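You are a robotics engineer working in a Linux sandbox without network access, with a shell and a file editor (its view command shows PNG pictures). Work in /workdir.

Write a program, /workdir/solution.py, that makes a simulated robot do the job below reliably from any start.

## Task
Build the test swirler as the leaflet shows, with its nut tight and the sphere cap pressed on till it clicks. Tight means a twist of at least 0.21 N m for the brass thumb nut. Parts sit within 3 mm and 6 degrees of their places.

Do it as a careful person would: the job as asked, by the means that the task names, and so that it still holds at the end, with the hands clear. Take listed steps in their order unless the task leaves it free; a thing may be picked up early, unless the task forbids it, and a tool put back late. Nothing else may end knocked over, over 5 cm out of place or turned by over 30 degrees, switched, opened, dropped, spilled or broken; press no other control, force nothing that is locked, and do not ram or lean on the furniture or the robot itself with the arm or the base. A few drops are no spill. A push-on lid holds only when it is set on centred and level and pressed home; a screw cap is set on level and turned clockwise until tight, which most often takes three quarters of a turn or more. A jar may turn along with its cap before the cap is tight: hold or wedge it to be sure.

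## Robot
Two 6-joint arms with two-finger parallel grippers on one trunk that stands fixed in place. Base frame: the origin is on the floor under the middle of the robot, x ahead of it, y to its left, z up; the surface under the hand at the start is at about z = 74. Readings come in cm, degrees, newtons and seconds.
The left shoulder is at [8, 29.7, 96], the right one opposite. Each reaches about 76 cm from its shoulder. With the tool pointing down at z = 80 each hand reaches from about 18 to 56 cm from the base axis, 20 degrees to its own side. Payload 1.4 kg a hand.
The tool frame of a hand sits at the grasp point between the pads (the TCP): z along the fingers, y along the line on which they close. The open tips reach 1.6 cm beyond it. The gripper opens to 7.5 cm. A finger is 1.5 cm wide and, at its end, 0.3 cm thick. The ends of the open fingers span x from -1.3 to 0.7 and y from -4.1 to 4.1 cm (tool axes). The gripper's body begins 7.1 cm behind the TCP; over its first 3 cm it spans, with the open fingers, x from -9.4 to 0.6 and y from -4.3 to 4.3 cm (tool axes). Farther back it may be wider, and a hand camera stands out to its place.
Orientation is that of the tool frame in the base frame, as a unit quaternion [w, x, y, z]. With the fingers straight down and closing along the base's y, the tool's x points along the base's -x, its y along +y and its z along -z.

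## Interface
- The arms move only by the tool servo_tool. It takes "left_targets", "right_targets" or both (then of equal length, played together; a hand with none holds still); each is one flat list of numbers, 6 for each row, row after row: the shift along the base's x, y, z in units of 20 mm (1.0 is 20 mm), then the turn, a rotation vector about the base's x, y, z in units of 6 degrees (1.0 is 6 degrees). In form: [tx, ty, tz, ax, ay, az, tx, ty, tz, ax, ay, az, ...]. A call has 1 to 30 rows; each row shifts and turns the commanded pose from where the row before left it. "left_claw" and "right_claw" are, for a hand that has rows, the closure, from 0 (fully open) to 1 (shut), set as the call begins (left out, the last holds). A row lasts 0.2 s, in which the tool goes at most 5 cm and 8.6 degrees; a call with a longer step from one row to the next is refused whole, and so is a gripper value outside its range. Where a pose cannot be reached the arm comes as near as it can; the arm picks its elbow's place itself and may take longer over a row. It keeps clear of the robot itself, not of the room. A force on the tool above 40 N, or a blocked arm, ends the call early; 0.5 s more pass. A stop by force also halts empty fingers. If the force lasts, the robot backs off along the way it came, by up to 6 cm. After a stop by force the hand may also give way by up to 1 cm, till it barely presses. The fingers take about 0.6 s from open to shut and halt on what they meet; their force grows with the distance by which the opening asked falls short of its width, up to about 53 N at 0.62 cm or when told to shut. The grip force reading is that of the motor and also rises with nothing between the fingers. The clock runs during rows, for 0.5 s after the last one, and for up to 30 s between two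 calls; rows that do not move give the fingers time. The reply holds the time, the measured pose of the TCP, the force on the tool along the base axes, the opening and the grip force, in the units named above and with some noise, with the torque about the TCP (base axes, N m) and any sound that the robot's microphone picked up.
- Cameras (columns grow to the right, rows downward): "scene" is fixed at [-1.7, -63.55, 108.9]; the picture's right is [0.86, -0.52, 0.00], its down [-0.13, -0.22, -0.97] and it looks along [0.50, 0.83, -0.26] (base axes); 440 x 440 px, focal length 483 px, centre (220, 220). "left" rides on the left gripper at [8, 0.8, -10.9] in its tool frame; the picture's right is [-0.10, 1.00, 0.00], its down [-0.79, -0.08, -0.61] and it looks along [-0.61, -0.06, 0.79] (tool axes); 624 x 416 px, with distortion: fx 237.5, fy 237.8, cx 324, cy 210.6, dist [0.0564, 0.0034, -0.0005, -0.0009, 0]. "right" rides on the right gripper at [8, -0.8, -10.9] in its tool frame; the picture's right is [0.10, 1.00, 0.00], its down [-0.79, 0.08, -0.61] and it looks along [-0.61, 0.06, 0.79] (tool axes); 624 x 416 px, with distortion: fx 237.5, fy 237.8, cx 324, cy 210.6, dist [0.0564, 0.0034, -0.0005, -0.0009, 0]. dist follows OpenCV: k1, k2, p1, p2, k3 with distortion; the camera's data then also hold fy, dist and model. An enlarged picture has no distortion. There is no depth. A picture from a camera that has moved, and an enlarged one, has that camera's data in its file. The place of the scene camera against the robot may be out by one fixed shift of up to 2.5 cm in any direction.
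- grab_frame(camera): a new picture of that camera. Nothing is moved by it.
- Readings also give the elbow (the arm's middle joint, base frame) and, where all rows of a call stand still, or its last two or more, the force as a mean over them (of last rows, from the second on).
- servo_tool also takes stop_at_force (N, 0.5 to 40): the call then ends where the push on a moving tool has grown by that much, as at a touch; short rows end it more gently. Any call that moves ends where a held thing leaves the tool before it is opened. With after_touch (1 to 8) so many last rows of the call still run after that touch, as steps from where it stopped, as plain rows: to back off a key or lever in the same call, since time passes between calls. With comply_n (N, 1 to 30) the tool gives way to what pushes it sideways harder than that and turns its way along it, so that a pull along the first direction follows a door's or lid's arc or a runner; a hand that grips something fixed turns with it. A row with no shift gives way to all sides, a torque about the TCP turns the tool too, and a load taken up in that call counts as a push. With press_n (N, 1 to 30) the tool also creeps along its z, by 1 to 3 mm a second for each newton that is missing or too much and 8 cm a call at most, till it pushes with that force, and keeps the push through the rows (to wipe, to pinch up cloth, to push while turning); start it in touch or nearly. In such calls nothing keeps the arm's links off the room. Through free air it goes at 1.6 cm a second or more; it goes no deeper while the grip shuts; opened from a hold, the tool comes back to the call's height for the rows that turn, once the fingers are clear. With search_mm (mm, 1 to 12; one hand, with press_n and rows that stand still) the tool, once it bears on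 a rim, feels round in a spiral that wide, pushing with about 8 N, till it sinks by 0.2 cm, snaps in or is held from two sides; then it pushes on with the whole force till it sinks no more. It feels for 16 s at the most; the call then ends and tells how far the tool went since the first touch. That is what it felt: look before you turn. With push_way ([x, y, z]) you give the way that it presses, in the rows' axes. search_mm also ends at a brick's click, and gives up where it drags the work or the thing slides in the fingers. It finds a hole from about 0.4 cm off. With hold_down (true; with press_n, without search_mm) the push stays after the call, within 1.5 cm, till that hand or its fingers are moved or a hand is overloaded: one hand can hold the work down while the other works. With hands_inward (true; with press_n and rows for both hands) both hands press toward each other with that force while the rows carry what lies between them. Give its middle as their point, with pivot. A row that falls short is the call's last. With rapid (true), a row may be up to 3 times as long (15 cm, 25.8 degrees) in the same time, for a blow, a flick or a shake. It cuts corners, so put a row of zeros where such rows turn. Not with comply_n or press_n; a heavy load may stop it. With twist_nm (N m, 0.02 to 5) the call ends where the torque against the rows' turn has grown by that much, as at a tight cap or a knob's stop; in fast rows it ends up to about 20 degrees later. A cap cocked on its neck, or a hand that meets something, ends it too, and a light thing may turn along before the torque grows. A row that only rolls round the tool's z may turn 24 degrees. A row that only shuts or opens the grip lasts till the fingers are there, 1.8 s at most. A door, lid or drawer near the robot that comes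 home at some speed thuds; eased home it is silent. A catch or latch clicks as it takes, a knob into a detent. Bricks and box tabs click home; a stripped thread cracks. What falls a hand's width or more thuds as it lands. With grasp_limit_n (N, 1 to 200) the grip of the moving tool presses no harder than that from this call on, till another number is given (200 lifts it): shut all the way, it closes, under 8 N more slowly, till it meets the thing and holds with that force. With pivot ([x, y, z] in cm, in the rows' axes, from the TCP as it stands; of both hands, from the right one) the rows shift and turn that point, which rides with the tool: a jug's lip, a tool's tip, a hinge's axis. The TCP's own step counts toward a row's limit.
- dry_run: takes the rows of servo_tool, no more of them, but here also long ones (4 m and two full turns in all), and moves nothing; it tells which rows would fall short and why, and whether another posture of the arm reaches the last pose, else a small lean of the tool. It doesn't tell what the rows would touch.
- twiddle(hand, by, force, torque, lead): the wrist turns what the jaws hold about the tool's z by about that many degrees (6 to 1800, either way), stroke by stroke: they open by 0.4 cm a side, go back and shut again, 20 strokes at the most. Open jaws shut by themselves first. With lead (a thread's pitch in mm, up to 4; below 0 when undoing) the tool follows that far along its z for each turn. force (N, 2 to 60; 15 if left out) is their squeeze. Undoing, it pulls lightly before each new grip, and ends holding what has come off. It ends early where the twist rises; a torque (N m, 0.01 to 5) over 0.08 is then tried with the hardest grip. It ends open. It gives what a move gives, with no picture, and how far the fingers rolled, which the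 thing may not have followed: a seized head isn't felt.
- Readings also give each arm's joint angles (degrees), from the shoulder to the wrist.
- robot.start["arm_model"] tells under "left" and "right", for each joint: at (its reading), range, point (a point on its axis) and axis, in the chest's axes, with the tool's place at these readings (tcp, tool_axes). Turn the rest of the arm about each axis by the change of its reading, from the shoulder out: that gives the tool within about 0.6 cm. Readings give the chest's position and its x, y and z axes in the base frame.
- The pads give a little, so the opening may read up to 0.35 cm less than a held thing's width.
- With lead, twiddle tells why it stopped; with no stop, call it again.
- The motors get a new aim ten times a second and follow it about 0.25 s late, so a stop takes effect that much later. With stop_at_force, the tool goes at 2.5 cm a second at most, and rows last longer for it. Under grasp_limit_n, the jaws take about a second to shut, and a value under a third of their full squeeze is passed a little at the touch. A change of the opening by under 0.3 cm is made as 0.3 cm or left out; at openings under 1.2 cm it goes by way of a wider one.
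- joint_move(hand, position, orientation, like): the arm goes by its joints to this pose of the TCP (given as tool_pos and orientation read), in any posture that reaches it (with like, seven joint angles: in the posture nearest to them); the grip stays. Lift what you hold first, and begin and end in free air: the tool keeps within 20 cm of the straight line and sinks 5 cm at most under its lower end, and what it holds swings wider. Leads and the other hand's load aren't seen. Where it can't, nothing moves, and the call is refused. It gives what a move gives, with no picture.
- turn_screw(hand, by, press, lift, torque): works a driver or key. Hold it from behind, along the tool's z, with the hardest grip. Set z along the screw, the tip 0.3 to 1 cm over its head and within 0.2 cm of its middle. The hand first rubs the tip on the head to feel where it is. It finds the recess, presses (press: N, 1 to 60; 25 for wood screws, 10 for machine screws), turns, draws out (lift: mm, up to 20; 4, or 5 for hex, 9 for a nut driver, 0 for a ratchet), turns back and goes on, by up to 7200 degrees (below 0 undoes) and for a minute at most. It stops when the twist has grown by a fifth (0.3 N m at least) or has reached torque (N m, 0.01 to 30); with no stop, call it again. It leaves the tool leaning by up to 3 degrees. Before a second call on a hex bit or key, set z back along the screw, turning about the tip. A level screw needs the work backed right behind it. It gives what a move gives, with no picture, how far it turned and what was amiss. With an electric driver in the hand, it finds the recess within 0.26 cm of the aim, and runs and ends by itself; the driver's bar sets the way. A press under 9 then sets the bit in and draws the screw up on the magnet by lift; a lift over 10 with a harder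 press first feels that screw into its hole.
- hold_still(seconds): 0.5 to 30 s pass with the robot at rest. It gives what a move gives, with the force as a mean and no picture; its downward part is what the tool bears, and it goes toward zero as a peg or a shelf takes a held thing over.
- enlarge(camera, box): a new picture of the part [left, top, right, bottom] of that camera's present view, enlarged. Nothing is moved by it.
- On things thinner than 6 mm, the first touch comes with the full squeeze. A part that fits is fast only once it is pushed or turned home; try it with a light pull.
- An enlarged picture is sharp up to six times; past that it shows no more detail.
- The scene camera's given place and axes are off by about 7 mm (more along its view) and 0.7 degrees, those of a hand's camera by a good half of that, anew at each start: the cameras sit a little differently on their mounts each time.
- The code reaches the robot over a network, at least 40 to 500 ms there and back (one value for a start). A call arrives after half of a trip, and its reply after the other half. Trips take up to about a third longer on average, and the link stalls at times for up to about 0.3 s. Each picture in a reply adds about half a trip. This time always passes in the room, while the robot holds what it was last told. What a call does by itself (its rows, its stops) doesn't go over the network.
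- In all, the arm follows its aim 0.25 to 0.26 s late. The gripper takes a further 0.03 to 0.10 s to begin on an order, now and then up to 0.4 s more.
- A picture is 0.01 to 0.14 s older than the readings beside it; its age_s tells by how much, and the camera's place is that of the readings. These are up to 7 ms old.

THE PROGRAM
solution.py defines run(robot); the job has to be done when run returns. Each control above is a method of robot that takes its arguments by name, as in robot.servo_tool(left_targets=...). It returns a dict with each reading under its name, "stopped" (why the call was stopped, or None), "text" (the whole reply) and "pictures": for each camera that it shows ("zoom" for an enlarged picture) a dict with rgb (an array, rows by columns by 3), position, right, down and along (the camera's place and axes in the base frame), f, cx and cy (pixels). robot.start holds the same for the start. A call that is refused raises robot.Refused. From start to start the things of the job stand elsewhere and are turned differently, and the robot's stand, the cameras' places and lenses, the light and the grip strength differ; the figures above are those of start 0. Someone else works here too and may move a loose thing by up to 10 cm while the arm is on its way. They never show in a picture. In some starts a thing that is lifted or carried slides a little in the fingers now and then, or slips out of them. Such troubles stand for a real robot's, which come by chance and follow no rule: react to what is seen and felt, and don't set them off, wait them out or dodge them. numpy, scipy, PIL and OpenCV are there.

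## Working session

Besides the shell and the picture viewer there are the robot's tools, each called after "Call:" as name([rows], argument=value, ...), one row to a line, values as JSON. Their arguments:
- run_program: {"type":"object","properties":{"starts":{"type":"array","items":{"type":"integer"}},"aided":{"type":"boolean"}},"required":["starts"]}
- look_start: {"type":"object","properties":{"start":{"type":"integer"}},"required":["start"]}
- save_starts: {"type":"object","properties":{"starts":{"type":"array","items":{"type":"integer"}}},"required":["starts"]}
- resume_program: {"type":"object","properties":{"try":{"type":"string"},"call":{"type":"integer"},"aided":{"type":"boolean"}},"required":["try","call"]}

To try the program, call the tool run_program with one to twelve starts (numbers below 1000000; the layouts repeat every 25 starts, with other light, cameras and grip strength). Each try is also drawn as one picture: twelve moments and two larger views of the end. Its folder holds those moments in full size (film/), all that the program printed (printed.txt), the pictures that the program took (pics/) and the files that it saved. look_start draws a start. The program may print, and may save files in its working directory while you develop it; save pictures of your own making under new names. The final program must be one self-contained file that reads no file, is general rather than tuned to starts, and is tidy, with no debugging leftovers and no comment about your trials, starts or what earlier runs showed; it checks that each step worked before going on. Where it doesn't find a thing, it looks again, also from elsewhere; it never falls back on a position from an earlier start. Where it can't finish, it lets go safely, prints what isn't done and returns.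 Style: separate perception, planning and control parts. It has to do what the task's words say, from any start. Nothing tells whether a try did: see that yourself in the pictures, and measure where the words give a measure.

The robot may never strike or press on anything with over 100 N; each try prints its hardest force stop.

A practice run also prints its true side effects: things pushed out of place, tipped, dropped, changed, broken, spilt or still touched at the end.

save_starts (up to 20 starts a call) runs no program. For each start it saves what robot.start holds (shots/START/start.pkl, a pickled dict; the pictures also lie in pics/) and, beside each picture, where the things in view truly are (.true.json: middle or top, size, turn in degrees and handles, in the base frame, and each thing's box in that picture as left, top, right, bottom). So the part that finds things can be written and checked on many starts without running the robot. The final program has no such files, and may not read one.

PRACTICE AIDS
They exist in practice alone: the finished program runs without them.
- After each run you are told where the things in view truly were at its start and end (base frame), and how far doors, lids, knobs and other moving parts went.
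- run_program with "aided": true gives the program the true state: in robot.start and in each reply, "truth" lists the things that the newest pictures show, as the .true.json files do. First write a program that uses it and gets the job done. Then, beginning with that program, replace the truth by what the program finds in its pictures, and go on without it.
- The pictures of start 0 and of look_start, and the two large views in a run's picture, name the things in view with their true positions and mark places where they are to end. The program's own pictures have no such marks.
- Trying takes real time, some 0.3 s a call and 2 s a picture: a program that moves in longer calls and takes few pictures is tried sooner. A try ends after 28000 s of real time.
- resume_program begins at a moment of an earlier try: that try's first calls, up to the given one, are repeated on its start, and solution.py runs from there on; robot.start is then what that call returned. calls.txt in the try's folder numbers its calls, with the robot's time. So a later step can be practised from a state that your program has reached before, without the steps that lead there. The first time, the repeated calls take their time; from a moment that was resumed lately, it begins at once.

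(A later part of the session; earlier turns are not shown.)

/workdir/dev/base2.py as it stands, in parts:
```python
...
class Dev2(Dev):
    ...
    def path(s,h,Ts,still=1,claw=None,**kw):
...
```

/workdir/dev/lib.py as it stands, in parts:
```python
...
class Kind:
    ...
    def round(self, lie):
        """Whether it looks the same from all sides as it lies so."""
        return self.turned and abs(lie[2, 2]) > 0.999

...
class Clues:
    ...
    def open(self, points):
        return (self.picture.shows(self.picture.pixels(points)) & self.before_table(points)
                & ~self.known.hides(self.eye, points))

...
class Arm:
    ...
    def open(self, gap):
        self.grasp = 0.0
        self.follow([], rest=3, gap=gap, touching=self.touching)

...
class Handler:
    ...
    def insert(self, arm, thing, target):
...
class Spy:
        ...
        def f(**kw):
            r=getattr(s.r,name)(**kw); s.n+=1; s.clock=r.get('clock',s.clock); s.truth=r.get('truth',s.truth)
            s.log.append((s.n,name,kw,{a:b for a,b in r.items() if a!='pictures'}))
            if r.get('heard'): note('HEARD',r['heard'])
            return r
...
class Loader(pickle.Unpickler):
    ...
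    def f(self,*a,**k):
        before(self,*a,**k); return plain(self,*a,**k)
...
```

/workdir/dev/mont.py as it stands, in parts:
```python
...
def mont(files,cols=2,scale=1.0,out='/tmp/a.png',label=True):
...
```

Call:
run_program(starts=[199,200,201,202,212])

```text
start 199: the program ran to its end; ended at 1710 s after 699 calls; force stops 0; side effects: none; picture: runs/042_start199/film.png
truly, at the start (base frame, cm): swirler back plate middle [61.6, 20.3, 80.8], turned -94.0 degrees; swirler vane middle [42.1, 41.4, 76.5], turned -84.0 degrees; swirler vane middle [42.9, 34.6, 76.5], turned -84.0 degrees; swirler vane middle [45.9, 41.8, 76.5], turned -84.0 degrees; swirler vane middle [46.7, 35.1, 76.5], turned -84.0 degrees; swirler vane middle [49.7, 42.2, 76.5], turned -84.0 degrees; swirler vane middle [50.4, 35.5, 76.5], turned -84.0 degrees; swirler vane middle [53.5, 42.6, 76.5], turned -84.0 degrees; swirler vane middle [54.2, 35.9, 76.5], turned -84.0 degrees; swirler vane middle [57.3, 43.1, 76.5], turned -84.0 degrees; swirler hub middle [56.0, 2.9, 76.7], turned 103.0 degrees; swirler shroud middle [60.6, -10.8, 76.0], turned -100.0 degrees; neck plug middle [48.9, 24.3, 75.1], turned -164.0 degrees; clamp collar middle [44.1, -7.7, 74.4], turned 68.0 degrees; brass thumb nut middle [43.1, 4.4, 74.7], turned -78.0 degrees; sphere cap middle [68.2, 4.1, 75.0], turned -95.0 degrees
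truly, at the end (base frame, cm): swirler back plate middle [45.4, 19.7, 80.8], turned 20.0 degrees; swirler vane middle [44.6, 15.1, 76.5], turned 110.0 degrees; swirler vane middle [49.8, 18.1, 76.5], turned -170.0 degrees; swirler vane middle [41.8, 22.7, 76.5], turned 170.0 degrees; swirler vane middle [40.7, 19.7, 76.5], turned 30.0 degrees; swirler vane middle [47.8, 15.6, 76.5], turned 150.0 degrees; swirler vane middle [49.9, 21.3, 76.5], turned -130.0 degrees; swirler vane middle [41.8, 16.7, 76.5], turned 70.0 degrees; swirler shroud middle [45.5, 19.7, 80.0], turned -77.0 degrees; neck plug middle [45.5, 19.7, 82.5], turned -99.0 degrees; clamp collar middle [45.4, 19.7, 84.0], turned 80.0 degrees; brass thumb nut middle [45.4, 19.7, 85.2], turned -139.0 degrees; sphere cap middle [45.4, 19.7, 88.2], turned -63.0 degrees; strap clamp middle [42.8, -40.7, 74.5], turned -90.0 degrees; rest button middle [49.1, -28.5, 76.3], turned -90.0 degrees; locating dowel middle [49.1, -33.5, 77.2], turned -90.0 degrees
The swirler is built.

start 200: the program ran to its end; ended at 1368 s after 673 calls; force stops 0; side effects: none; picture: runs/042_start200/film.png
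truly, at the start (base frame, cm): swirler back plate middle [44.6, 13.3, 80.8], turned -177.0 degrees; swirler vane middle [39.5, 41.4, 76.5], turned -112.0 degrees; swirler vane middle [36.9, 35.1, 76.5], turned -112.0 degrees; swirler vane middle [43.0, 40.0, 76.5], turned -112.0 degrees; swirler vane middle [40.5, 33.7, 76.5], turned -112.0 degrees; swirler vane middle [46.6, 38.5, 76.5], turned -112.0 degrees; swirler vane middle [44.0, 32.2, 76.5], turned -112.0 degrees; swirler vane middle [50.1, 37.1, 76.5], turned -112.0 degrees; swirler vane middle [47.5, 30.8, 76.5], turned -112.0 degrees; swirler vane middle [53.6, 35.7, 76.5], turned -112.0 degrees; swirler hub middle [61.7, 17.5, 76.7], turned 96.0 degrees; swirler shroud middle [49.9, -5.6, 76.0], turned 76.0 degrees; neck plug middle [34.0, -13.4, 75.1], turned 98.0 degrees; clamp collar middle [49.4, -26.6, 74.4], turned 89.0 degrees; brass thumb nut middle [31.2, 6.3, 74.7], turned -164.0 degrees; sphere cap middle [37.8, -0.4, 75.0], turned 42.0 degrees
truly, at the end (base frame, cm): swirler back plate middle [44.6, 13.3, 80.8], turned -177.0 degrees; swirler vane middle [40.0, 13.0, 76.5], turned -147.0 degrees; swirler vane middle [49.2, 11.9, 76.5], turned -167.0 degrees; swirler vane middle [47.2, 9.3, 76.5], turned 153.0 degrees; swirler vane middle [44.0, 8.6, 76.5], turned 113.0 degrees; swirler vane middle [43.6, 17.8, 76.5], turned -47.0 degrees; swirler vane middle [49.0, 15.1, 76.5], turned -127.0 degrees; swirler vane middle [40.9, 16.1, 76.5], turned -7.0 degrees; swirler vane middle [46.8, 17.4, 76.5], turned -87.0 degrees; swirler vane middle [41.2, 10.1, 76.5], turned 73.0 degrees; swirler hub middle [44.6, 13.3, 78.1], turned 95.0 degrees; swirler shroud middle [44.6, 13.3, 80.0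], turned 103.0 degrees; neck plug middle [44.7, 13.3, 82.5], turned 140.0 degrees; clamp collar middle [44.7, 13.3, 84.0], turned -39.0 degrees; brass thumb nut middle [44.6, 13.3, 85.2], turned 150.0 degrees; sphere cap middle [44.6, 13.3, 88.2], turned -120.0 degrees
truly, parts that move: door lever turns from 0 (shut) to 40 (open) degrees: -0 at the start, -0 to -0 on the way, -0 at the end
Trouble: the vane does not go in
The swirler is built.

start 201: the program ran to its end; ended at 1612 s after 731 calls; force stops 0; side effects: none; picture: runs/042_start201/film.png
truly, at the start (base frame, cm): swirler back plate middle [49.8, 22.4, 80.8], turned -99.0 degrees; swirler vane middle [44.2, 48.3, 76.5], turned -75.0 degrees; swirler vane middle [45.9, 41.7, 76.5], turned -75.0 degrees; swirler vane middle [47.9, 49.3, 76.5], turned -75.0 degrees; swirler vane middle [49.6, 42.7, 76.5], turned -75.0 degrees; swirler vane middle [51.6, 50.2, 76.5], turned -75.0 degrees; swirler vane middle [53.3, 43.6, 76.5], turned -75.0 degrees; swirler vane middle [55.2, 51.2, 76.5], turned -75.0 degrees; swirler vane middle [57.0, 44.6, 76.5], turned -75.0 degrees; swirler vane middle [58.9, 52.2, 76.5], turned -75.0 degrees; swirler hub middle [31.1, 14.8, 76.7], turned 67.0 degrees; swirler shroud middle [55.1, 1.0, 76.0], turned -138.0 degrees; neck plug middle [31.0, 2.3, 75.1], turned 79.0 degrees; clamp collar middle [37.6, 11.0, 74.4], turned 160.0 degrees; brass thumb nut middle [62.5, 20.5, 74.7], turned 170.0 degrees; sphere cap middle [38.8, 1.0, 75.0], turned 38.0 degrees
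truly, at the end (base frame, cm): swirler back plate middle [50.0, 22.7, 80.8], turned 4.0 degrees; swirler vane middle [47.8, 18.5, 76.5], turned 94.0 degrees; swirler vane middle [54.6, 23.0, 76.5], turned -146.0 degrees; swirler vane middle [50.4, 27.4, 76.5], turned -66.0 degrees; swirler vane middle [45.4, 24.0, 76.5], turned 13.0 degrees; swirler vane middle [53.3, 26.0, 76.5], turned -106.0 degrees; swirler vane middle [53.7, 19.9, 76.5], turned 173.0 degrees; swirler vane middle [45.6, 20.8, 76.5], turned 54.0 degrees; swirler vane middle [47.3, 26.7, 76.5], turned -26.0 degrees; swirler vane middle [51.0, 18.2, 76.5], turned -46.0 degrees; swirler shroud middle [50.0, 22.7, 80.0], turned -114.0 degrees; neck plug middle [50.0, 22.7, 82.5], turned 12.0 degrees; clamp collar middle [50.0, 22.7, 84.0], turned -91.0 degrees; brass thumb nut middle [49.9, 22.7, 85.2], turned -8.0 degrees; sphere cap middle [49.9, 22.7, 88.2], turned 68.0 degrees; strap clamp middle [32.8, -35.7, 74.5], turned -90.0 degrees
Trouble: no place for the vane as it is held
Trouble: a pose is out of reach of the left arm
The swirler is built.

start 202: the program ran to its end; ended at 2482 s after 1075 calls; force stops 0; side effects: none; picture: runs/042_start202/film.png
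truly, at the start (base frame, cm): swirler back plate middle [45.4, 12.8, 80.8], turned -75.0 degrees; swirler vane middle [33.0, 40.8, 76.5], turned -108.0 degrees; swirler vane middle [30.9, 34.3, 76.5], turned -108.0 degrees; swirler vane middle [36.6, 39.6, 76.5], turned -108.0 degrees; swirler vane middle [34.5, 33.1, 76.5], turned -108.0 degrees; swirler vane middle [40.2, 38.4, 76.5], turned -108.0 degrees; swirler vane middle [38.1, 32.0, 76.5], turned -108.0 degrees; swirler vane middle [43.8, 37.3, 76.5], turned -108.0 degrees; swirler vane middle [41.7, 30.8, 76.5], turned -108.0 degrees; swirler vane middle [47.5, 36.1, 76.5], turned -108.0 degrees; swirler hub middle [60.9, 34.1, 76.7], turned 101.0 degrees; swirler shroud middle [54.5, -10.1, 76.0], turned 24.0 degrees; neck plug middle [30.2, 11.0, 75.1], turned 114.0 degrees; clamp collar middle [28.5, 1.7, 74.4], turned 149.0 degrees; brass thumb nut middle [31.1, -7.2, 74.7], turned -8.0 degrees; sphere cap middle [39.7, -17.3, 75.0], turned 171.0 degrees
truly, at the end (base frame, cm): swirler back plate middle [45.5, 13.0, 80.8], turned 49.0 degrees; swirler vane middle [47.0, 8.5, 76.5], turned 139.0 degrees; swirler vane middle [42.6, 16.6, 76.5], turned -21.0 degrees; swirler vane middle [41.3, 10.7, 76.5], turned 59.0 degrees; swirler vane middle [40.9, 13.9, 76.5], turned 18.0 degrees; swirler vane middle [43.7, 8.6, 76.5], turned 98.0 degrees; swirler vane middle [45.6, 17.7, 76.5], turned -62.0 degrees; swirler shroud middle [45.5, 12.9, 80.0], turned 47.0 degrees; neck plug middle [45.5, 13.0, 82.5], turned 46.0 degrees; clamp collar middle [45.5, 13.0, 84.0], turned 111.0 degrees; brass thumb nut middle [45.5, 13.0, 85.2], turned 8.0 degrees; sphere cap middle [45.5, 13.0, 88.2], turned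 -137.0 degrees; rest button middle [39.1, -28.5, 76.3], turned -90.0 degrees; locating dowel middle [39.1, -33.5, 77.2], turned -90.0 degrees; strap clamp middle [32.8, -40.7, 74.5], turned -90.0 degrees; short sphere post middle [44.3, -28.5, 77.7], turned -90.0 degrees
Trouble: a part has slipped out of the left hand
Trouble: the nut does not sit well
Trouble: the nut does not sit well
Trouble: the nut does not sit well
Trouble: the nut does not sit well
Trouble: the nut does not sit well
Trouble: the nut does not sit well
Trouble: the nut does not sit well
Trouble: the nut does not sit well
Trouble: the nut does not sit well
Trouble: the nut does not sit well
Trouble: a part has slipped out of the left hand
The swirler is built.

start 212: the program ran to its end; ended at 1419 s after 645 calls; force stops 0; side effects: none; picture: runs/042_start212/film.png
truly, at the start (base frame, cm): swirler back plate middle [60.1, 5.9, 80.8], turned 175.0 degrees; swirler vane middle [46.6, 36.5, 76.5], turned -114.0 degrees; swirler vane middle [43.7, 30.4, 76.5], turned -114.0 degrees; swirler vane middle [50.0, 35.0, 76.5], turned -114.0 degrees; swirler vane middle [47.2, 28.8, 76.5], turned -114.0 degrees; swirler vane middle [53.5, 33.4, 76.5], turned -114.0 degrees; swirler vane middle [50.7, 27.2, 76.5], turned -114.0 degrees; swirler vane middle [56.9, 31.8, 76.5], turned -114.0 degrees; swirler vane middle [54.1, 25.6, 76.5], turned -114.0 degrees; swirler vane middle [60.4, 30.3, 76.5], turned -114.0 degrees; swirler hub middle [36.2, 30.1, 76.7], turned -75.0 degrees; swirler shroud middle [37.6, -25.9, 76.0], turned 95.0 degrees; neck plug middle [47.8, -2.5, 75.1], turned 93.0 degrees; clamp collar middle [35.7, -2.0, 74.4], turned -87.0 degrees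; brass thumb nut middle [45.8, -9.7, 74.7], turned 45.0 degrees; sphere cap middle [62.9, -11.5, 75.0], turned 91.0 degrees
truly, at the end (base frame, cm): swirler back plate middle [43.0, 13.5, 80.8], turned -175.0 degrees; swirler vane middle [45.7, 9.6, 76.5], turned 155.0 degrees; swirler vane middle [47.5, 12.3, 76.5], turned -165.0 degrees; swirler vane middle [38.3, 13.1, 76.5], turned 35.0 degrees; swirler vane middle [42.6, 8.8, 76.5], turned 115.0 degrees; swirler vane middle [39.6, 10.2, 76.5], turned 75.0 degrees; swirler vane middle [45.0, 17.8, 76.5], turned 95.0 degrees; swirler hub middle [43.0, 13.5, 78.1], turned 44.0 degrees; swirler shroud middle [42.9, 13.5, 80.0], turned 124.0 degrees; neck plug middle [43.0, 13.6, 82.5], turned 105.0 degrees; clamp collar middle [43.0, 13.5, 84.0], turned -3.0 degrees; brass thumb nut middle [43.0, 13.5, 85.2], turned -76.0 degrees; sphere cap middle [43.0, 13.5, 88.2], turned -156.0 degrees; rest button middle [44.1, -38.5, 76.3], turned -90.0 degrees; locating dowel middle [44.1, -43.5, 77.2], turned -90.0 degrees; short sphere post middle [49.3, -38.5, 77.7], turned -90.0 degrees
The swirler is built.
```

```bash
cd /workdir; ls runs/042_start202 | head; ls runs/042_start202/pics | wc -l; sed -n '/def seated/,$p' src/i_eyes.py; grep -n "SEAT_DOUBT" src/*.py; tail -n +640 runs/042_start202/calls.txt | cut -c1-150 | head -70; cat dev/mont.py
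```

```text
calls.txt
film
film.png
pics
printed.txt
solution.py
570
    def seated(self, arm, thing):
        """The fit of a thing against its host, from where it was put; None if one of them isn't seen."""
        picture = self.close_up(arm, thing, 3.5)
        host = self.standing(arm, thing.host, picture, without=thing)
        if host is None:
            return None
        picture.camera = thing.host.pose @ inv(host) @ picture.camera
        fit = self.fit(arm, picture, [thing], thing.pose, self.SEAT_DOUBT)
        return fit if fit.support >= self.GOOD else None


src/i_eyes.py:7:    SEAT_DOUBT, SLOT_DOUBT = (0.2, 0.2, 0.3, 2, 2, 1.5), (0.05, 0.05, 0.05, 1.2, 0.3, 0.3)
src/i_eyes.py:165:        fit = self.fit(arm, picture, [thing], thing.pose, self.SEAT_DOUBT)
src/o_scout.py:189:        place = thing.pose @ from_step(fused(fits, Eyes.SEAT_DOUBT, np.repeat([0.05, 0.3], 3)))
640 1444.8 s servo_tool
641 1446.7 s servo_tool
642 1453.3 s servo_tool
643 1453.6 s enlarge
644 1454.7 s enlarge
645 1456.7 s servo_tool
646 1458.5 s servo_tool
647 1459.8 s servo_tool
648 1461.1 s servo_tool
649 1463.9 s servo_tool
650 1465.6 s servo_tool
651 1467.2 s servo_tool
652 1469.1 s servo_tool
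653 1469.3 s enlarge
654 1473.5 s servo_tool
655 1473.8 s enlarge
656 1481.1 s servo_tool
657 1481.3 s enlarge
658 1486.1 s servo_tool
659 1486.3 s enlarge
660 1494.8 s servo_tool
661 1496.0 s servo_tool
662 1496.2 s enlarge
663 1498.8 s servo_tool
664 1502.2 s servo_tool
665 1502.4 s enlarge
666 1504.2 s servo_tool
667 1506.3 s servo_tool
668 1507.8 s servo_tool
669 1510.0 s servo_tool
670 1512.5 s servo_tool
671 1514.8 s servo_tool
672 1515.0 s enlarge
673 1516.1 s enlarge
674 1518.1 s servo_tool
675 1519.9 s servo_tool
676 1521.2 s servo_tool
677 1522.6 s servo_tool
678 1525.5 s servo_tool
679 1527.3 s servo_tool
680 1528.9 s servo_tool
681 1530.8 s servo_tool
682 1531.0 s enlarge
683 1537.8 s servo_tool
684 1538.1 s enlarge
685 1545.8 s servo_tool
686 1546.0 s enlarge
687 1550.7 s servo_tool
688 1550.9 s enlarge
689 1556.5 s servo_tool
690 1556.8 s enlarge
691 1559.5 s servo_tool
692 1564.5 s servo_tool
693 1564.8 s enlarge
694 1566.5 s servo_tool
695 1568.7 s servo_tool
696 1570.2 s servo_tool
697 1571.6 s servo_tool
698 1573.7 s servo_tool
699 1576.3 s servo_tool
700 1578.5 s servo_tool
701 1578.7 s enlarge
702 1579.8 s enlarge
703 1582.0 s servo_tool
704 1583.8 s servo_tool
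705 1585.1 s servo_tool
706 1586.5 s servo_tool
707 1587.8 s servo_tool
708 1589.2 s servo_tool
709 1592.0 s servo_tool
import sys
from PIL import Image, ImageDraw
def mont(files,cols=2,scale=1.0,out='/tmp/a.png',label=True):
    ims=[Image.open(f).convert('RGB') if isinstance(f,str) else Image.fromarray(f) for f in files]
    ims=[i.resize((int(i.width*scale),int(i.height*scale)),Image.LANCZOS) for i in ims]
    w=max(i.width for i in ims); h=max(i.height for i in ims)
    rows=(len(ims)+cols-1)//cols
    m=Image.new('RGB',(w*min(cols,len(ims)),h*rows))
    for k,i in enumerate(ims):
        if label and isinstance(files[k],str): ImageDraw.Draw(i).text((3,3),files[k].split('/')[-1],fill=(255,255,0))
        m.paste(i,(w*(k%cols),h*(k//cols)))
    m.save(out)
if __name__=='__main__':
    mont(sys.argv[3:],int(sys.argv[1]),float(sys.argv[2]))
```

View /workdir/runs/042_start202/film.png

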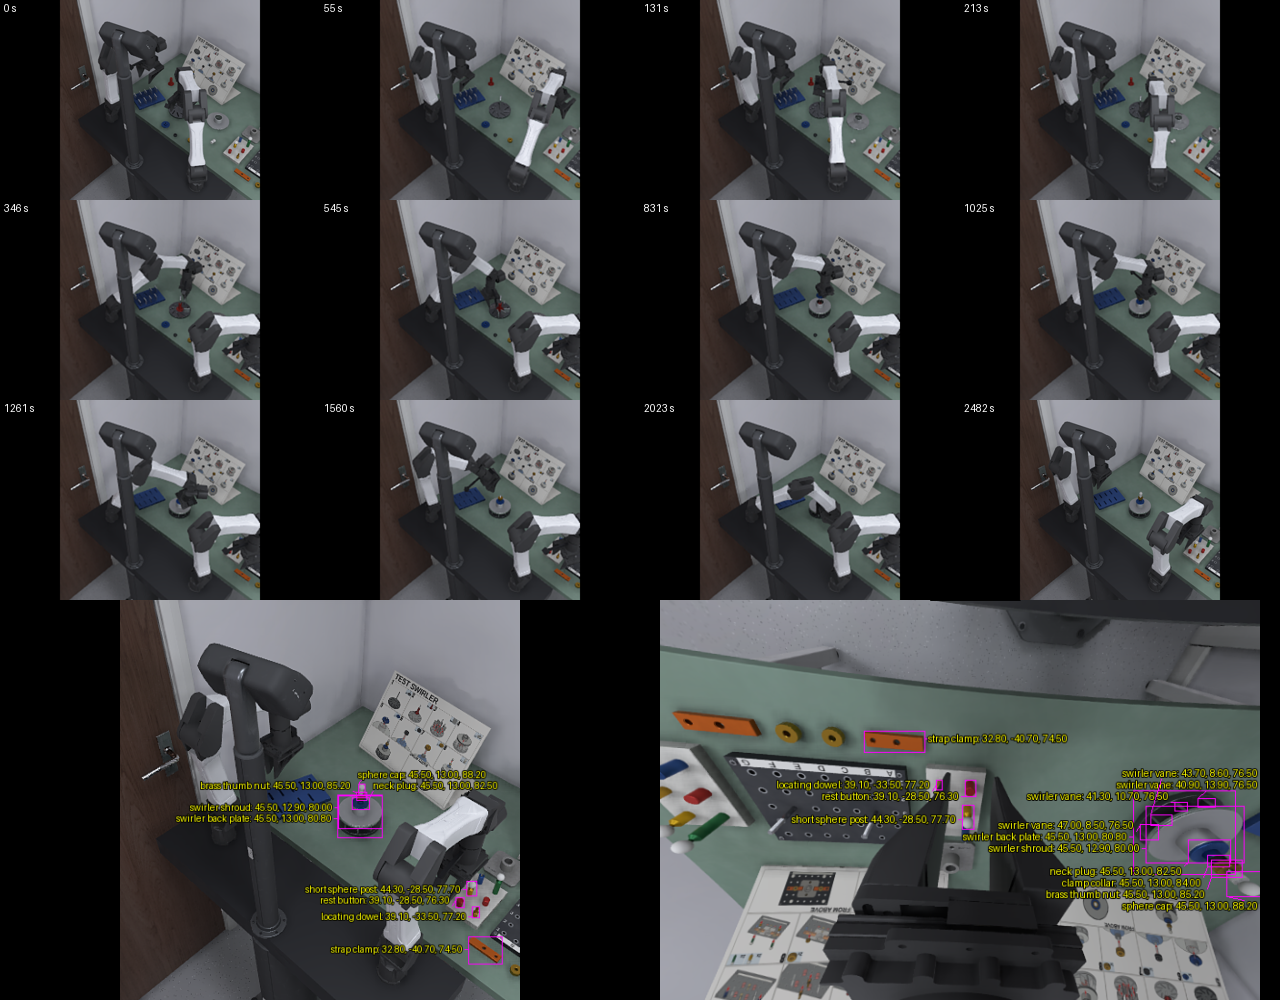

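```bash
cd /workdir && python3 - <<'E'
import glob,sys; sys.path.insert(0,'dev')
from mont import mont
d='runs/042_start202'
files=sorted((f for f in glob.glob(d+'/pics/*.png') if '/000_' not in f),key=lambda f:int(f.split('/')[-1].split('_')[0]))
calls=[l.split() for l in open(d+'/calls.txt') if l.split() and l.split()[-1] in ('enlarge','grab_frame')]
print(len(files),len(calls),files[:2],files[-1])
m={int(c[0]):(float(c[1]),f) for c,f in zip(calls,files[-len(calls):])}
print([(k,round(v[0])) for k,v in m.items() if 850<v[0]<1750])
mont([m[k][1] for k in (643,644,653,655,657,659,662,665,672)],3,.68)
E
```

```text
282 282 ['runs/042_start202/pics/004_zoom.png', 'runs/042_start202/pics/006_zoom.png'] runs/042_start202/pics/1143_zoom.png
[(396, 862), (397, 863), (408, 882), (411, 889), (425, 916), (426, 917), (428, 925), (429, 925), (431, 930), (432, 931), (434, 936), (435, 936), (438, 955), (439, 955), (441, 960), (442, 960), (444, 967), (445, 968), (447, 973), (448, 974), (452, 996), (459, 1012), (460, 1013), (468, 1027), (470, 1034), (472, 1040), (474, 1046), (476, 1054), (479, 1063), (486, 1080), (487, 1081), (495, 1094), (497, 1099), (499, 1107), (501, 1113), (504, 1122), (507, 1132), (514, 1149), (515, 1150), (524, 1165), (526, 1173), (528, 1181), (530, 1188), (533, 1198), (536, 1207), (543, 1220), (544, 1221), (552, 1234), (554, 1240), (556, 1246), (558, 1252), (561, 1262), (564, 1272), (571, 1289), (572, 1290), (580, 1303), (582, 1310), (584, 1318), (586, 1324), (588, 1330), (591, 1337), (598, 1354), (599, 1355), (605, 1366), (606, 1367), (615, 1381), (617, 1387), (619, 1394), (621, 1402), (623, 1409), (626, 1416), (633, 1433), (634, 1434), (643, 1454), (644, 1455), (653, 1469), (655, 1474), (657, 1481), (659, 1486), (662, 1496), (665, 1502), (672, 1515), (673, 1516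), (682, 1531), (684, 1538), (686, 1546), (688, 1551), (690, 1557), (693, 1565), (701, 1579), (702, 1580), (713, 1597), (715, 1603), (717, 1609), (720, 1618), (722, 1626), (725, 1633), (733, 1653), (734, 1654), (745, 1672), (747, 1676), (749, 1684), (751, 1690), (753, 1697), (756, 1707), (766, 1725), (767, 1725), (769, 1732), (770, 1732), (772, 1737), (773, 1737), (775, 1743), (776, 1743)]
```

View /tmp/a.png

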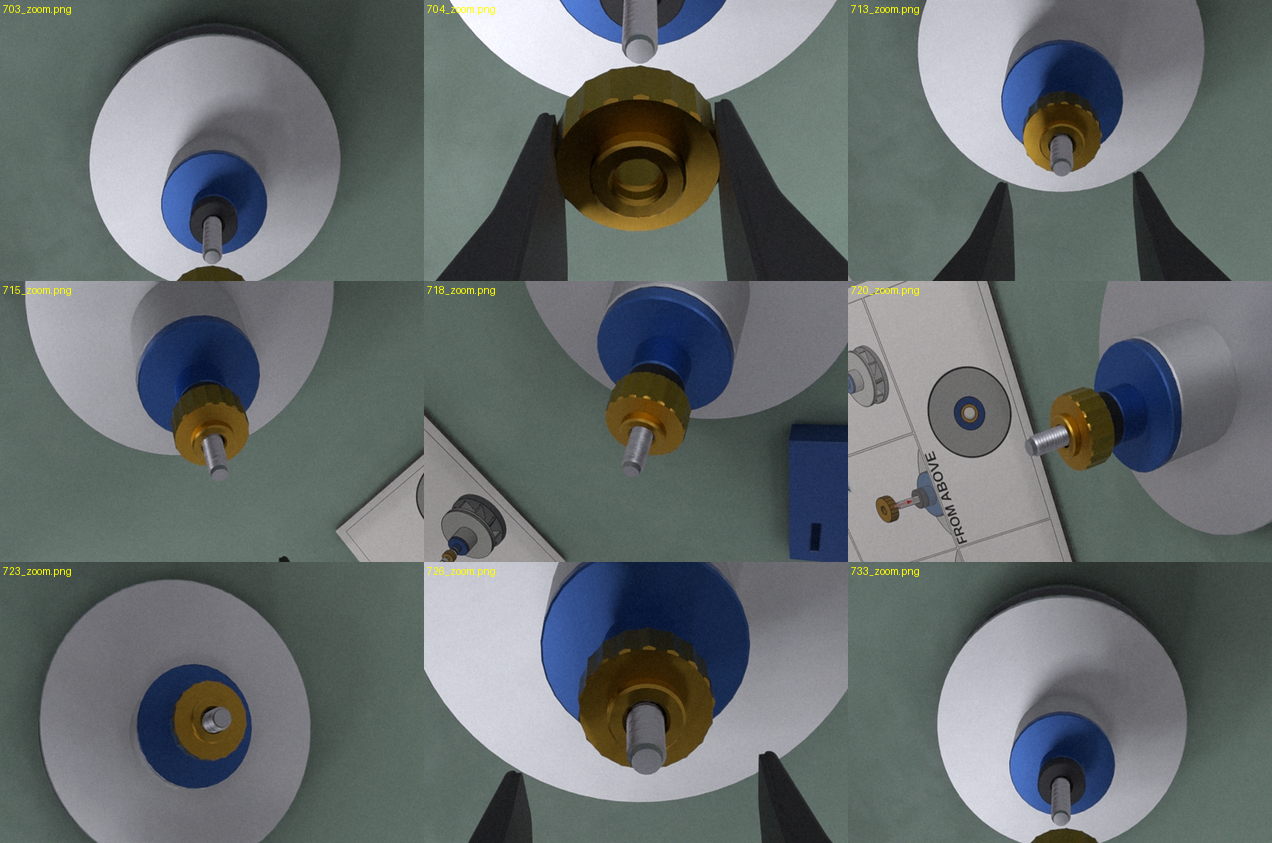

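```bash
cd /workdir && python3 - <<'E'
import glob,sys; sys.path.insert(0,'dev')
from mont import mont
d='runs/042_start202'
files=sorted((f for f in glob.glob(d+'/pics/*.png') if '/000_' not in f),key=lambda f:int(f.split('/')[-1].split('_')[0]))
calls=[l.split() for l in open(d+'/calls.txt') if l.split() and l.split()[-1] in ('enlarge','grab_frame')]
m={int(c[0]):(float(c[1]),f) for c,f in zip(calls,files[-len(calls):])}
print([(k,round(v[0])) for k,v in m.items() if 1750<v[0]])
ks=[k for k in m if k>776]
mont([m[k][1] for k in (426,432,439,442,445,448,452,460,756,767)]+[m[k][1] for k in ks[::max(1,len(ks)//13)]][:13]+[m[ks[-1]][1]],6,.4)
E
```

```text
[(778, 1758), (779, 1758), (781, 1765), (782, 1766), (784, 1770), (785, 1771), (787, 1775), (788, 1775), (791, 1797), (806, 1832), (807, 1832), (809, 1840), (810, 1840), (812, 1845), (813, 1845), (815, 1850), (816, 1850), (818, 1862), (819, 1862), (821, 1868), (822, 1868), (824, 1877), (825, 1877), (827, 1883), (828, 1883), (831, 1904), (838, 1920), (839, 1921), (846, 1933), (847, 1934), (856, 1949), (857, 1950), (864, 1962), (865, 1963), (873, 1976), (874, 1977), (882, 1990), (883, 1992), (890, 2004), (891, 2005), (898, 2017), (899, 2018), (907, 2031), (911, 2044), (1025, 2359), (1036, 2382), (1041, 2407), (1052, 2431), (1055, 2437), (1062, 2454), (1063, 2456), (1073, 2474)]
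```

View /tmp/a.png

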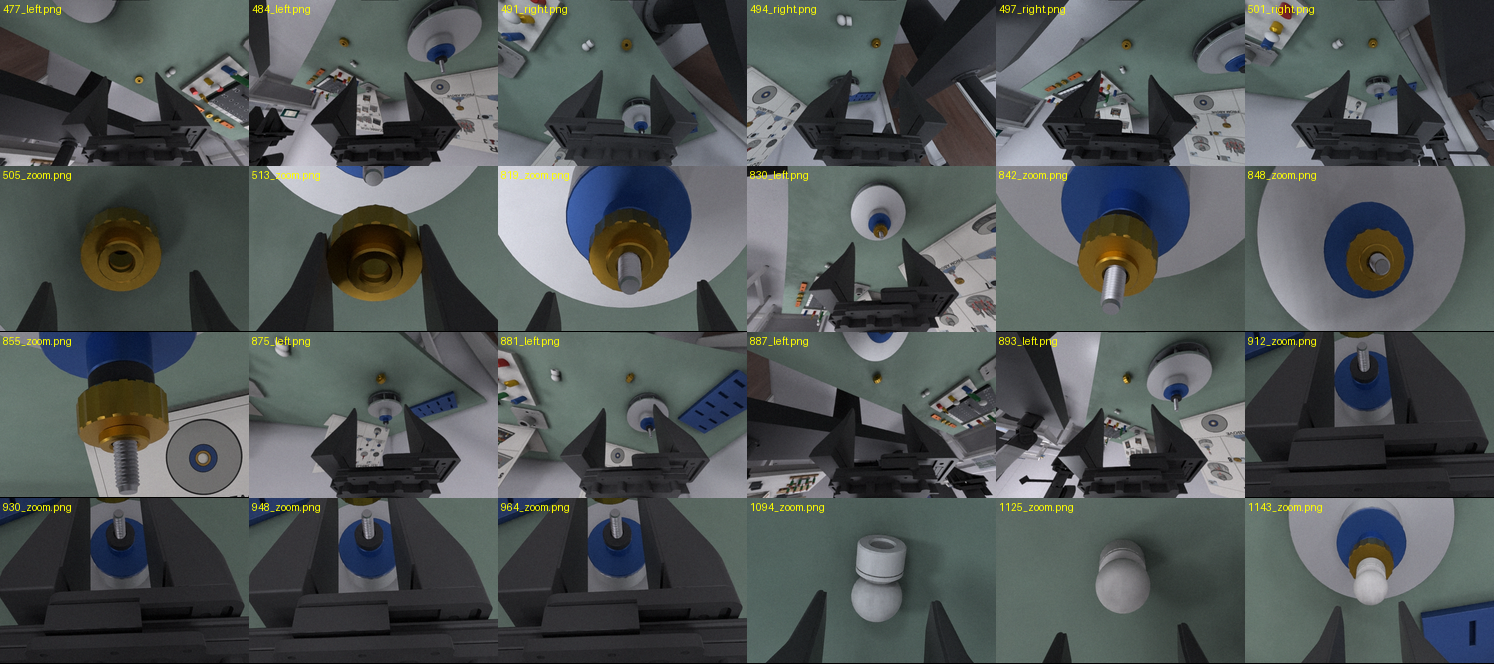

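```bash
cd /workdir && cat src/i_search.py; sed -n '/def held/,/def seated/p' src/i_eyes.py; sed -n 1,75p src/i_eyes.py
```

```text
# =============================================================================
# Perception: finding a part that lies anyhow
# =============================================================================

class Clues:
    """The edges before the free table that no known thing accounts for, sorted by the way they run."""

    WAYS = 12
    SLACK = 0.22  # how far a known edge may show from its place

    def __init__(self, picture, view, known, surroundings, spot):
        """view: the whole picture from the same place. known: the shape of all known things."""
        self.picture, self.view, self.known, self.scale = picture, view, known, picture.scale(spot)
        self.eye, self.surroundings = picture.camera[:3, 3], surroundings
        slopes = [np.clip(20 * slope / picture.noise, -3e4, 3e4).astype(np.int16) for slope in picture.slopes]
        edges = (cv2.Canny(*slopes, 100, 180, L2gradient=True) > 0) & (norm(picture.grain, axis=2) > 0.45)
        sights = (np.argwhere(edges)[:, ::-1] - picture.centre) / picture.focal
        edges[edges.copy()] = self.before_table(apply(picture.camera, np.c_[sights, np.ones(len(sights))]))
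        way = np.arctan2(picture.grain[..., 1], picture.grain[..., 0]) * self.WAYS / (2 * np.pi)
        drawn = np.zeros((self.WAYS,) + edges.shape, bool)
        drawn[self.indices(known.edges(self.eye, 2 / self.scale))] = True
        for k, some in enumerate(drawn):
            edges &= (abs(wrap(way - k, self.WAYS)) > 2) | (self.away(some) > self.SLACK)
        self.edges = edges
        self.distances = np.stack([self.away(edges & (abs(wrap(way - k, self.WAYS)) < 1.3))
                                   for k in range(self.WAYS)])
        self.distances[:, [0, -1]] = self.distances[:, :, [0, -1]] = 9

    def away(self, pixels):
        return cv2.distanceTransform((~pixels).astype(np.uint8), cv2.DIST_L2, 3).clip(0, 999) / self.scale

    def indices(self, samples):
        """The way, the row and the column of edge samples."""
        pixels = self.picture.pixels(samples[..., :3])
        dx, dy = np.moveaxis(self.picture.pixels(samples[..., :3] + 0.01 * samples[..., 3:]) - pixels, -1, 0)
        columns, rows = np.moveaxis(np.clip(pixels + 0.5, 0, self.picture.size - 1).astype(int), -1, 0)
        return np.round(np.arctan2(dx, -dy) * self.WAYS / np.pi).astype(int) % self.WAYS, rows, columns

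    def match(self, samples, tolerance):
        """For each edge sample, from 0 to 1: whether it lies on a clue."""
        return 1 / (1 + (self.distances[self.indices(samples)] / tolerance) ** 2)

    def before_table(self, points):
        """Whether points are seen against the free table, not against the leaflet or other people's things."""
        sights = points - self.eye
        return self.surroundings.may_hold(self.eye + sights * (TABLE - self.eye[2]) / sights[:, 2:].clip(max=-0.01))

    def open(self, points):
        return (self.picture.shows(self.picture.pixels(points)) & self.before_table(points)
                & ~self.known.hides(self.eye, points))

    def tinted(self, kind, points):
        return np.isin(self.view.names[self.view.look(points)[1]], [View.NAMES.index(name) for name in kind.tints])

    def promise(self, kind, points):
        """How well the clues and the colour round some points would suit a part's middle."""
        blurred = cv2.GaussianBlur(self.edges.astype(np.float32), (0, 0), 0.6 * kind.reach * self.scale)
        density = blurred[self.indices(np.c_[points, 0 * points])[1:]] * self.scale * kind.reach
        return ((0.1 + np.minimum(density, 1) * self.picture.shows(self.picture.pixels(points)))
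                * (0.3 + self.tinted(kind, points)))


class Search:
    """Draws poses by chance where there are clues, and improves ever fewer of them."""

    SIGHTS = Rotation.random(400, random_state=0).apply(UP)
    ROUNDS = ((3000, 12, 0.3), (600, 40, 0.22), (200, 60, 0.16), (80, 80, 0.12))  # poses, tries, tolerance
    DOUBT = np.repeat([0.2, 4], 3)
    UNMODELLED = np.repeat([0.15, 0.3], 3)

    def __init__(self, kind, clues, world):
        self.kind, self.clues, self.world = kind, clues, world
        self.random = np.random.default_rng(0)
        self.shape = Group([(kind.shape, shift(*-kind.middle))])  # all poses here are those of its middle
        self.points = self.random.permutation(kind.points - kind.middle)
        outlines = [self.shape.edges(25 * sight, max(0.2, kind.reach / 14)) for sight in self.SIGHTS]
        self.outlines = np.array([edges[np.linspace(0, len(edges) - 1, 60).astype(int)] for edges in outlines])

    def near(self, spot, radius, hunches):
        """How sure (0 to 1) the likeliest pose near a spot is, and that pose; hunches are poses to try as well."""
        poses = self.first_draw(spot, radius, 120000)
        scores = self.scores(poses, 0.4, 4)
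        for count, tries, tolerance in self.ROUNDS:
            poses = self.best(poses, scores, count, 0.4)
            for size in (1.3 * tolerance, 0.6 * tolerance):
                poses, scores = self.improved(poses, tries, size, tolerance)
        guesses = [*self.best(poses, scores, 10, 1.0), *(T @ shift(*self.kind.middle) for T in hunches)]
        found = [self.fitted(T) for T in guesses]
        note('  found', *[x for s, T in sorted(found, key=lambda p: -p[0])[:3] for x in (s, T[:3, 3], lean(T))])
        for _ in range(2):
            found = [self.fitted(max(found, key=lambda pair: pair[0])[1])]
        return found[0][0], found[0][1] @ shift(*-self.kind.middle)

    def first_draw(self, spot, radius, count):
        """Half of the poses are as the part would lie on a level top, half are turned anyhow."""
        points = self.random.uniform(-1, 1, (2 * count, 3)) * [radius, radius, 7] + (*spot[:2], TABLE + 7)
        likely = (np.prod([clues.promise(self.kind, points) for clues in self.clues], 0) ** 1.5
                  * np.exp((TABLE - points[:, 2]) / 5) * (1e-6 + self.world.surroundings.may_hold(points)))
        poses = np.tile(np.eye(4), (count, 1, 1))
        poses[:, :3, 3] = self.random.choice(points, count, p=likely / likely.sum())
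        poses[:, :3, :3] = Rotation.random(count, random_state=0).as_matrix()
        headings = Rotation.from_rotvec(self.random.uniform(0, 7, (count // 2, 1)) * UP).as_matrix()
        poses[1::2, :3, :3] = headings @ self.random.choice(np.array(self.kind.lies), count // 2)[:, :3, :3]
        return poses

    def scores(self, poses, tolerance, every):
        if len(poses) > 4000:
            return np.hstack([self.scores(half, tolerance, every) for half in np.array_split(poses, 2)])
        back, middles, total = poses[:, :3, :3].transpose(0, 2, 1), poses[:, None, :3, 3], 0
        for clues in self.clues:
            sights = (back * (clues.eye - middles)).sum(2)
            outlines = self.outlines[(sights @ self.SIGHTS.T).argmax(1), ::every]
            samples = np.dstack([outlines[..., :3] @ back + middles, outlines[..., 3:] @ back])
            total += clues.match(samples, tolerance).mean(1)
        return total * np.interp(self.kind.off_balance(poses), (3, 12), (1.12, 1))

    def improved(self, poses, tries, size, tolerance):
        """For each pose the best of some tries near it, and its score."""
        steps = self.random.normal(size=(len(poses), tries, 6)) * size * (np.arange(tries) / tries)[:, None] ** 0.5
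        tried = np.repeat(poses[:, None], tries, 1)
        turns = Rotation.from_rotvec(steps[..., 3:].reshape(-1, 3) / (0.8 * self.kind.reach)).as_matrix()
        tried[..., :3, :3] = turns.reshape(-1, tries, 3, 3) @ tried[..., :3, :3]
        tried[..., :3, 3] += steps[..., :3]
        scores = self.scores(tried.reshape(-1, 4, 4), tolerance, 1 + (tolerance > 0.2)).reshape(-1, tries)
        return tried[np.arange(len(poses)), scores.argmax(1)], scores.max(1)

    def plausible(self, poses, slack):
        """Less than 1 for poses that float, lie inside something, or lean against nothing."""
        points = self.points[:10 ** 6 // len(poses)] @ poses[:, :3, :3].transpose(0, 2, 1) + poses[:, None, :3, 3]
        things, table = self.world.distance(points), points[..., 2].min(1) - TABLE
        unpropped = (self.kind.off_balance(poses) > 25 * slack) & (things.min(1) > slack)
        return (np.interp(abs(np.minimum(things.min(1).clip(0), table)), (slack, slack + 1), (1, 0.5))
                * np.interp((things < 0).mean(1), (0.35, 0.7), (1, 0.3)) * np.where(unpropped, 0.7, 1)
                * np.where(self.world.surroundings.may_hold(poses[:, :3, 3]), 1, 0.6))

    def best(self, poses, scores, count, apart):
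        """The best poses that are unlike each other."""
        order = np.argsort(-scores)[:3 * count + 100]
        poses = poses[order[np.argsort(-scores[order] * self.plausible(poses[order], 0.5))]]
        marks = np.hstack([poses[:, :3, 3], poses[:, :3, 2] * self.kind.reach])
        neighbours, left = cKDTree(marks).query_ball_point(marks, apart), np.ones(len(poses), bool)
        for i, others in enumerate(neighbours):
            if left[i]:
                left[[j for j in others if j > i]] = False
        return poses[left][:count]

    def fitted(self, guess):
        """Fits a guess to each picture; gives how sure it is, and the pose that suits all pictures."""
        fits = [Fit(clues.picture, self.shape, guess, self.DOUBT, clues.known) for clues in self.clues]
        matches, tints = [], [[0]]
        for clues, fit in zip(self.clues, fits):
            samples = placed(fit.pose, self.shape.edges(apply(inv(fit.pose), clues.eye), 0.2))
            matches.append(np.where(clues.open(samples[:, :3]), clues.match(samples, 0.1), 0.35))
            points = apply(fit.pose, 0.85 * self.points)
            tints.append(clues.tinted(self.kind, points[clues.open(points)]))
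        T = guess @ from_step(fused(fits, self.DOUBT, self.UNMODELLED))
        return np.hstack(matches).mean() * min(np.hstack(tints).mean() / 0.6, 1) * self.plausible(T[None], 0.35)[0], T


    def held(self, arm, thing):
        """A thing's pose in the tool's frame, as far as the camera tells it; a clear slide is remembered."""
        picture = self.close_up(arm, thing, 1.0, sinking=1.5)
        sight = PAD * UP - self.calibration.mount(arm.hand)[:3, 3]
        frame = arm.pose @ shift(z=PAD) @ turn(y=heading(sight[[2, 0]]))
        shape, covers = self.body([thing], frame), self.covers(arm, picture, [thing])
        method = EdgeOnFit if thing.kind is VANE and arm.gap < 1 else GripFit
        stayed = method(picture, shape, frame, covers)
        slid = max([method(picture, shape, guess, covers)
                    for guess in stayed.slid_guesses(unit(-frame[2, :3] * [1, 0, 1]))] + [stayed],
                   key=lambda fit: fit.support)
        fit = slid if slid.support > max(1.25 * stayed.support, method.GOOD) else stayed
        note('  options', stayed.support, slid.support, to_step(inv(frame) @ slid.pose))
        shown(picture, fit, 'held ' + thing.kind.name, difference(frame, fit.pose))
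        seen = fit.pose @ inv(frame) @ thing.pose if fit.support > method.GOOD else thing.pose
        if fit is not stayed:
            thing.put(seen, arm)
        return inv(arm.pose) @ seen

    def seated(self, arm, thing):
# =============================================================================
# Perception: measuring things from close by
# =============================================================================

class Eyes:
    FAIR, GOOD, SURE = 0.35, 0.45, 0.55  # shares of a shape's edges that have to be found
    SEAT_DOUBT, SLOT_DOUBT = (0.2, 0.2, 0.3, 2, 2, 1.5), (0.05, 0.05, 0.05, 1.2, 0.3, 0.3)

    def __init__(self, world, calibration):
        self.world, self.calibration = world, calibration
        self.table_tones = dict.fromkeys(HANDS, 0.0)

    def close_up(self, arm, thing, slack, sinking=0.0):
        points = apply(thing.pose, thing.kind.points)
        return arm.picture(np.vstack([points + unit(points - thing.middle) * slack, points - sinking * UP]))

    def view(self, arm):
        """A whole picture, sorted by colour."""
        picture, tool = arm.picture(), arm.pose
        hidden = [apply(tool @ T, part.corners) for part, T, _ in hand_shape(arm.gap).members]
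        hidden += [apply(thing.pose, thing.kind.points) for thing in self.world.carried_by(arm)]
        view = View(picture, arm.hand, arm.read, hidden, self.table_tones[arm.hand])
        self.table_tones[arm.hand] = view.table_tone
        return view

    def survey(self, views):
        for view in views:
            view.picture.camera = self.calibration.camera(view.hand, view.read)
        return Survey(views)

    def clues(self, arm, spot, radius):
        known = [(thing.kind.shape, thing.pose) for thing in self.world.things if norm(thing.middle - spot) < 30]
        return Clues(arm.picture(spot + ring(radius, 0, 5)[:, :3]), self.view(arm),
                     Group([(hand_shape(arm.gap), arm.pose)] + known), self.world.surroundings, spot)

    def fingers(self, arm, doubt):
        """Learns from the fingers how the camera sits on the hand."""
        picture = arm.picture(apply(arm.pose, list(itertools.product([0], (-4.5, 4.5), (-3, 3)))))
        picture.camera = self.calibration.mount(arm.hand)
        sight = -unit(picture.camera[:3, 3]) * doubt[2]
        fit = max((Fit(picture, finger_edges(arm.gap), shift(*sight * k), doubt) for k in (0, -0.7, 0.7, -1.4, 1.4)),
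                  key=lambda fit: fit.support)
        shown(picture, fit, 'fingers', to_step(fit.pose))
        return fit.support > 0.65 and self.calibration.learn_fingers(
            arm.hand, inv(picture.camera) @ fit.pose, fit.information)

    def sight_plate(self, arm, rough, anew=False):
        """Learns from the plate where the camera is; anew, also where the plate is."""
        plate = self.world.plate
        picture = self.close_up(arm, plate, 4 if rough else 1)
        if rough:
            fit = self.fit(arm, picture, [plate], plate.pose, (2, 2, 1, 2.5, 2.5, 4), range(-15, 16, 10))
        else:
            fit = self.fit(arm, picture, [plate], plate.pose, (0.5, 0.5, 0.5, 1, 1, 1.5))
        if fit.support < self.SURE:
            return not rough and self.sight_plate(arm, True)
        if anew:
            self.calibration.put_plate(fit.pose)
        learnt = self.calibration.learn_plate(arm.hand, arm.read, inv(picture.camera) @ fit.pose, fit.information)
        plate.put(self.calibration.plate())
        return learnt

    def covers(self, arm, picture, own):
        """What may stand between the camera and these things."""
        eye, near = picture.camera[:3, 3], []
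        sight = own[0].middle - eye
        for other in self.world.things:
            share = np.clip((other.middle - eye) @ sight / (sight @ sight), 0, 1)
            if other not in own and (norm(eye + share * sight - other.middle)
                                     < other.kind.reach + own[0].kind.reach):
                near.append((other.kind.shape, other.pose))
        return Group([(hand_shape(arm.gap + 0.25), arm.pose)] + near)

    @staticmethod
    def body(things, frame):
```

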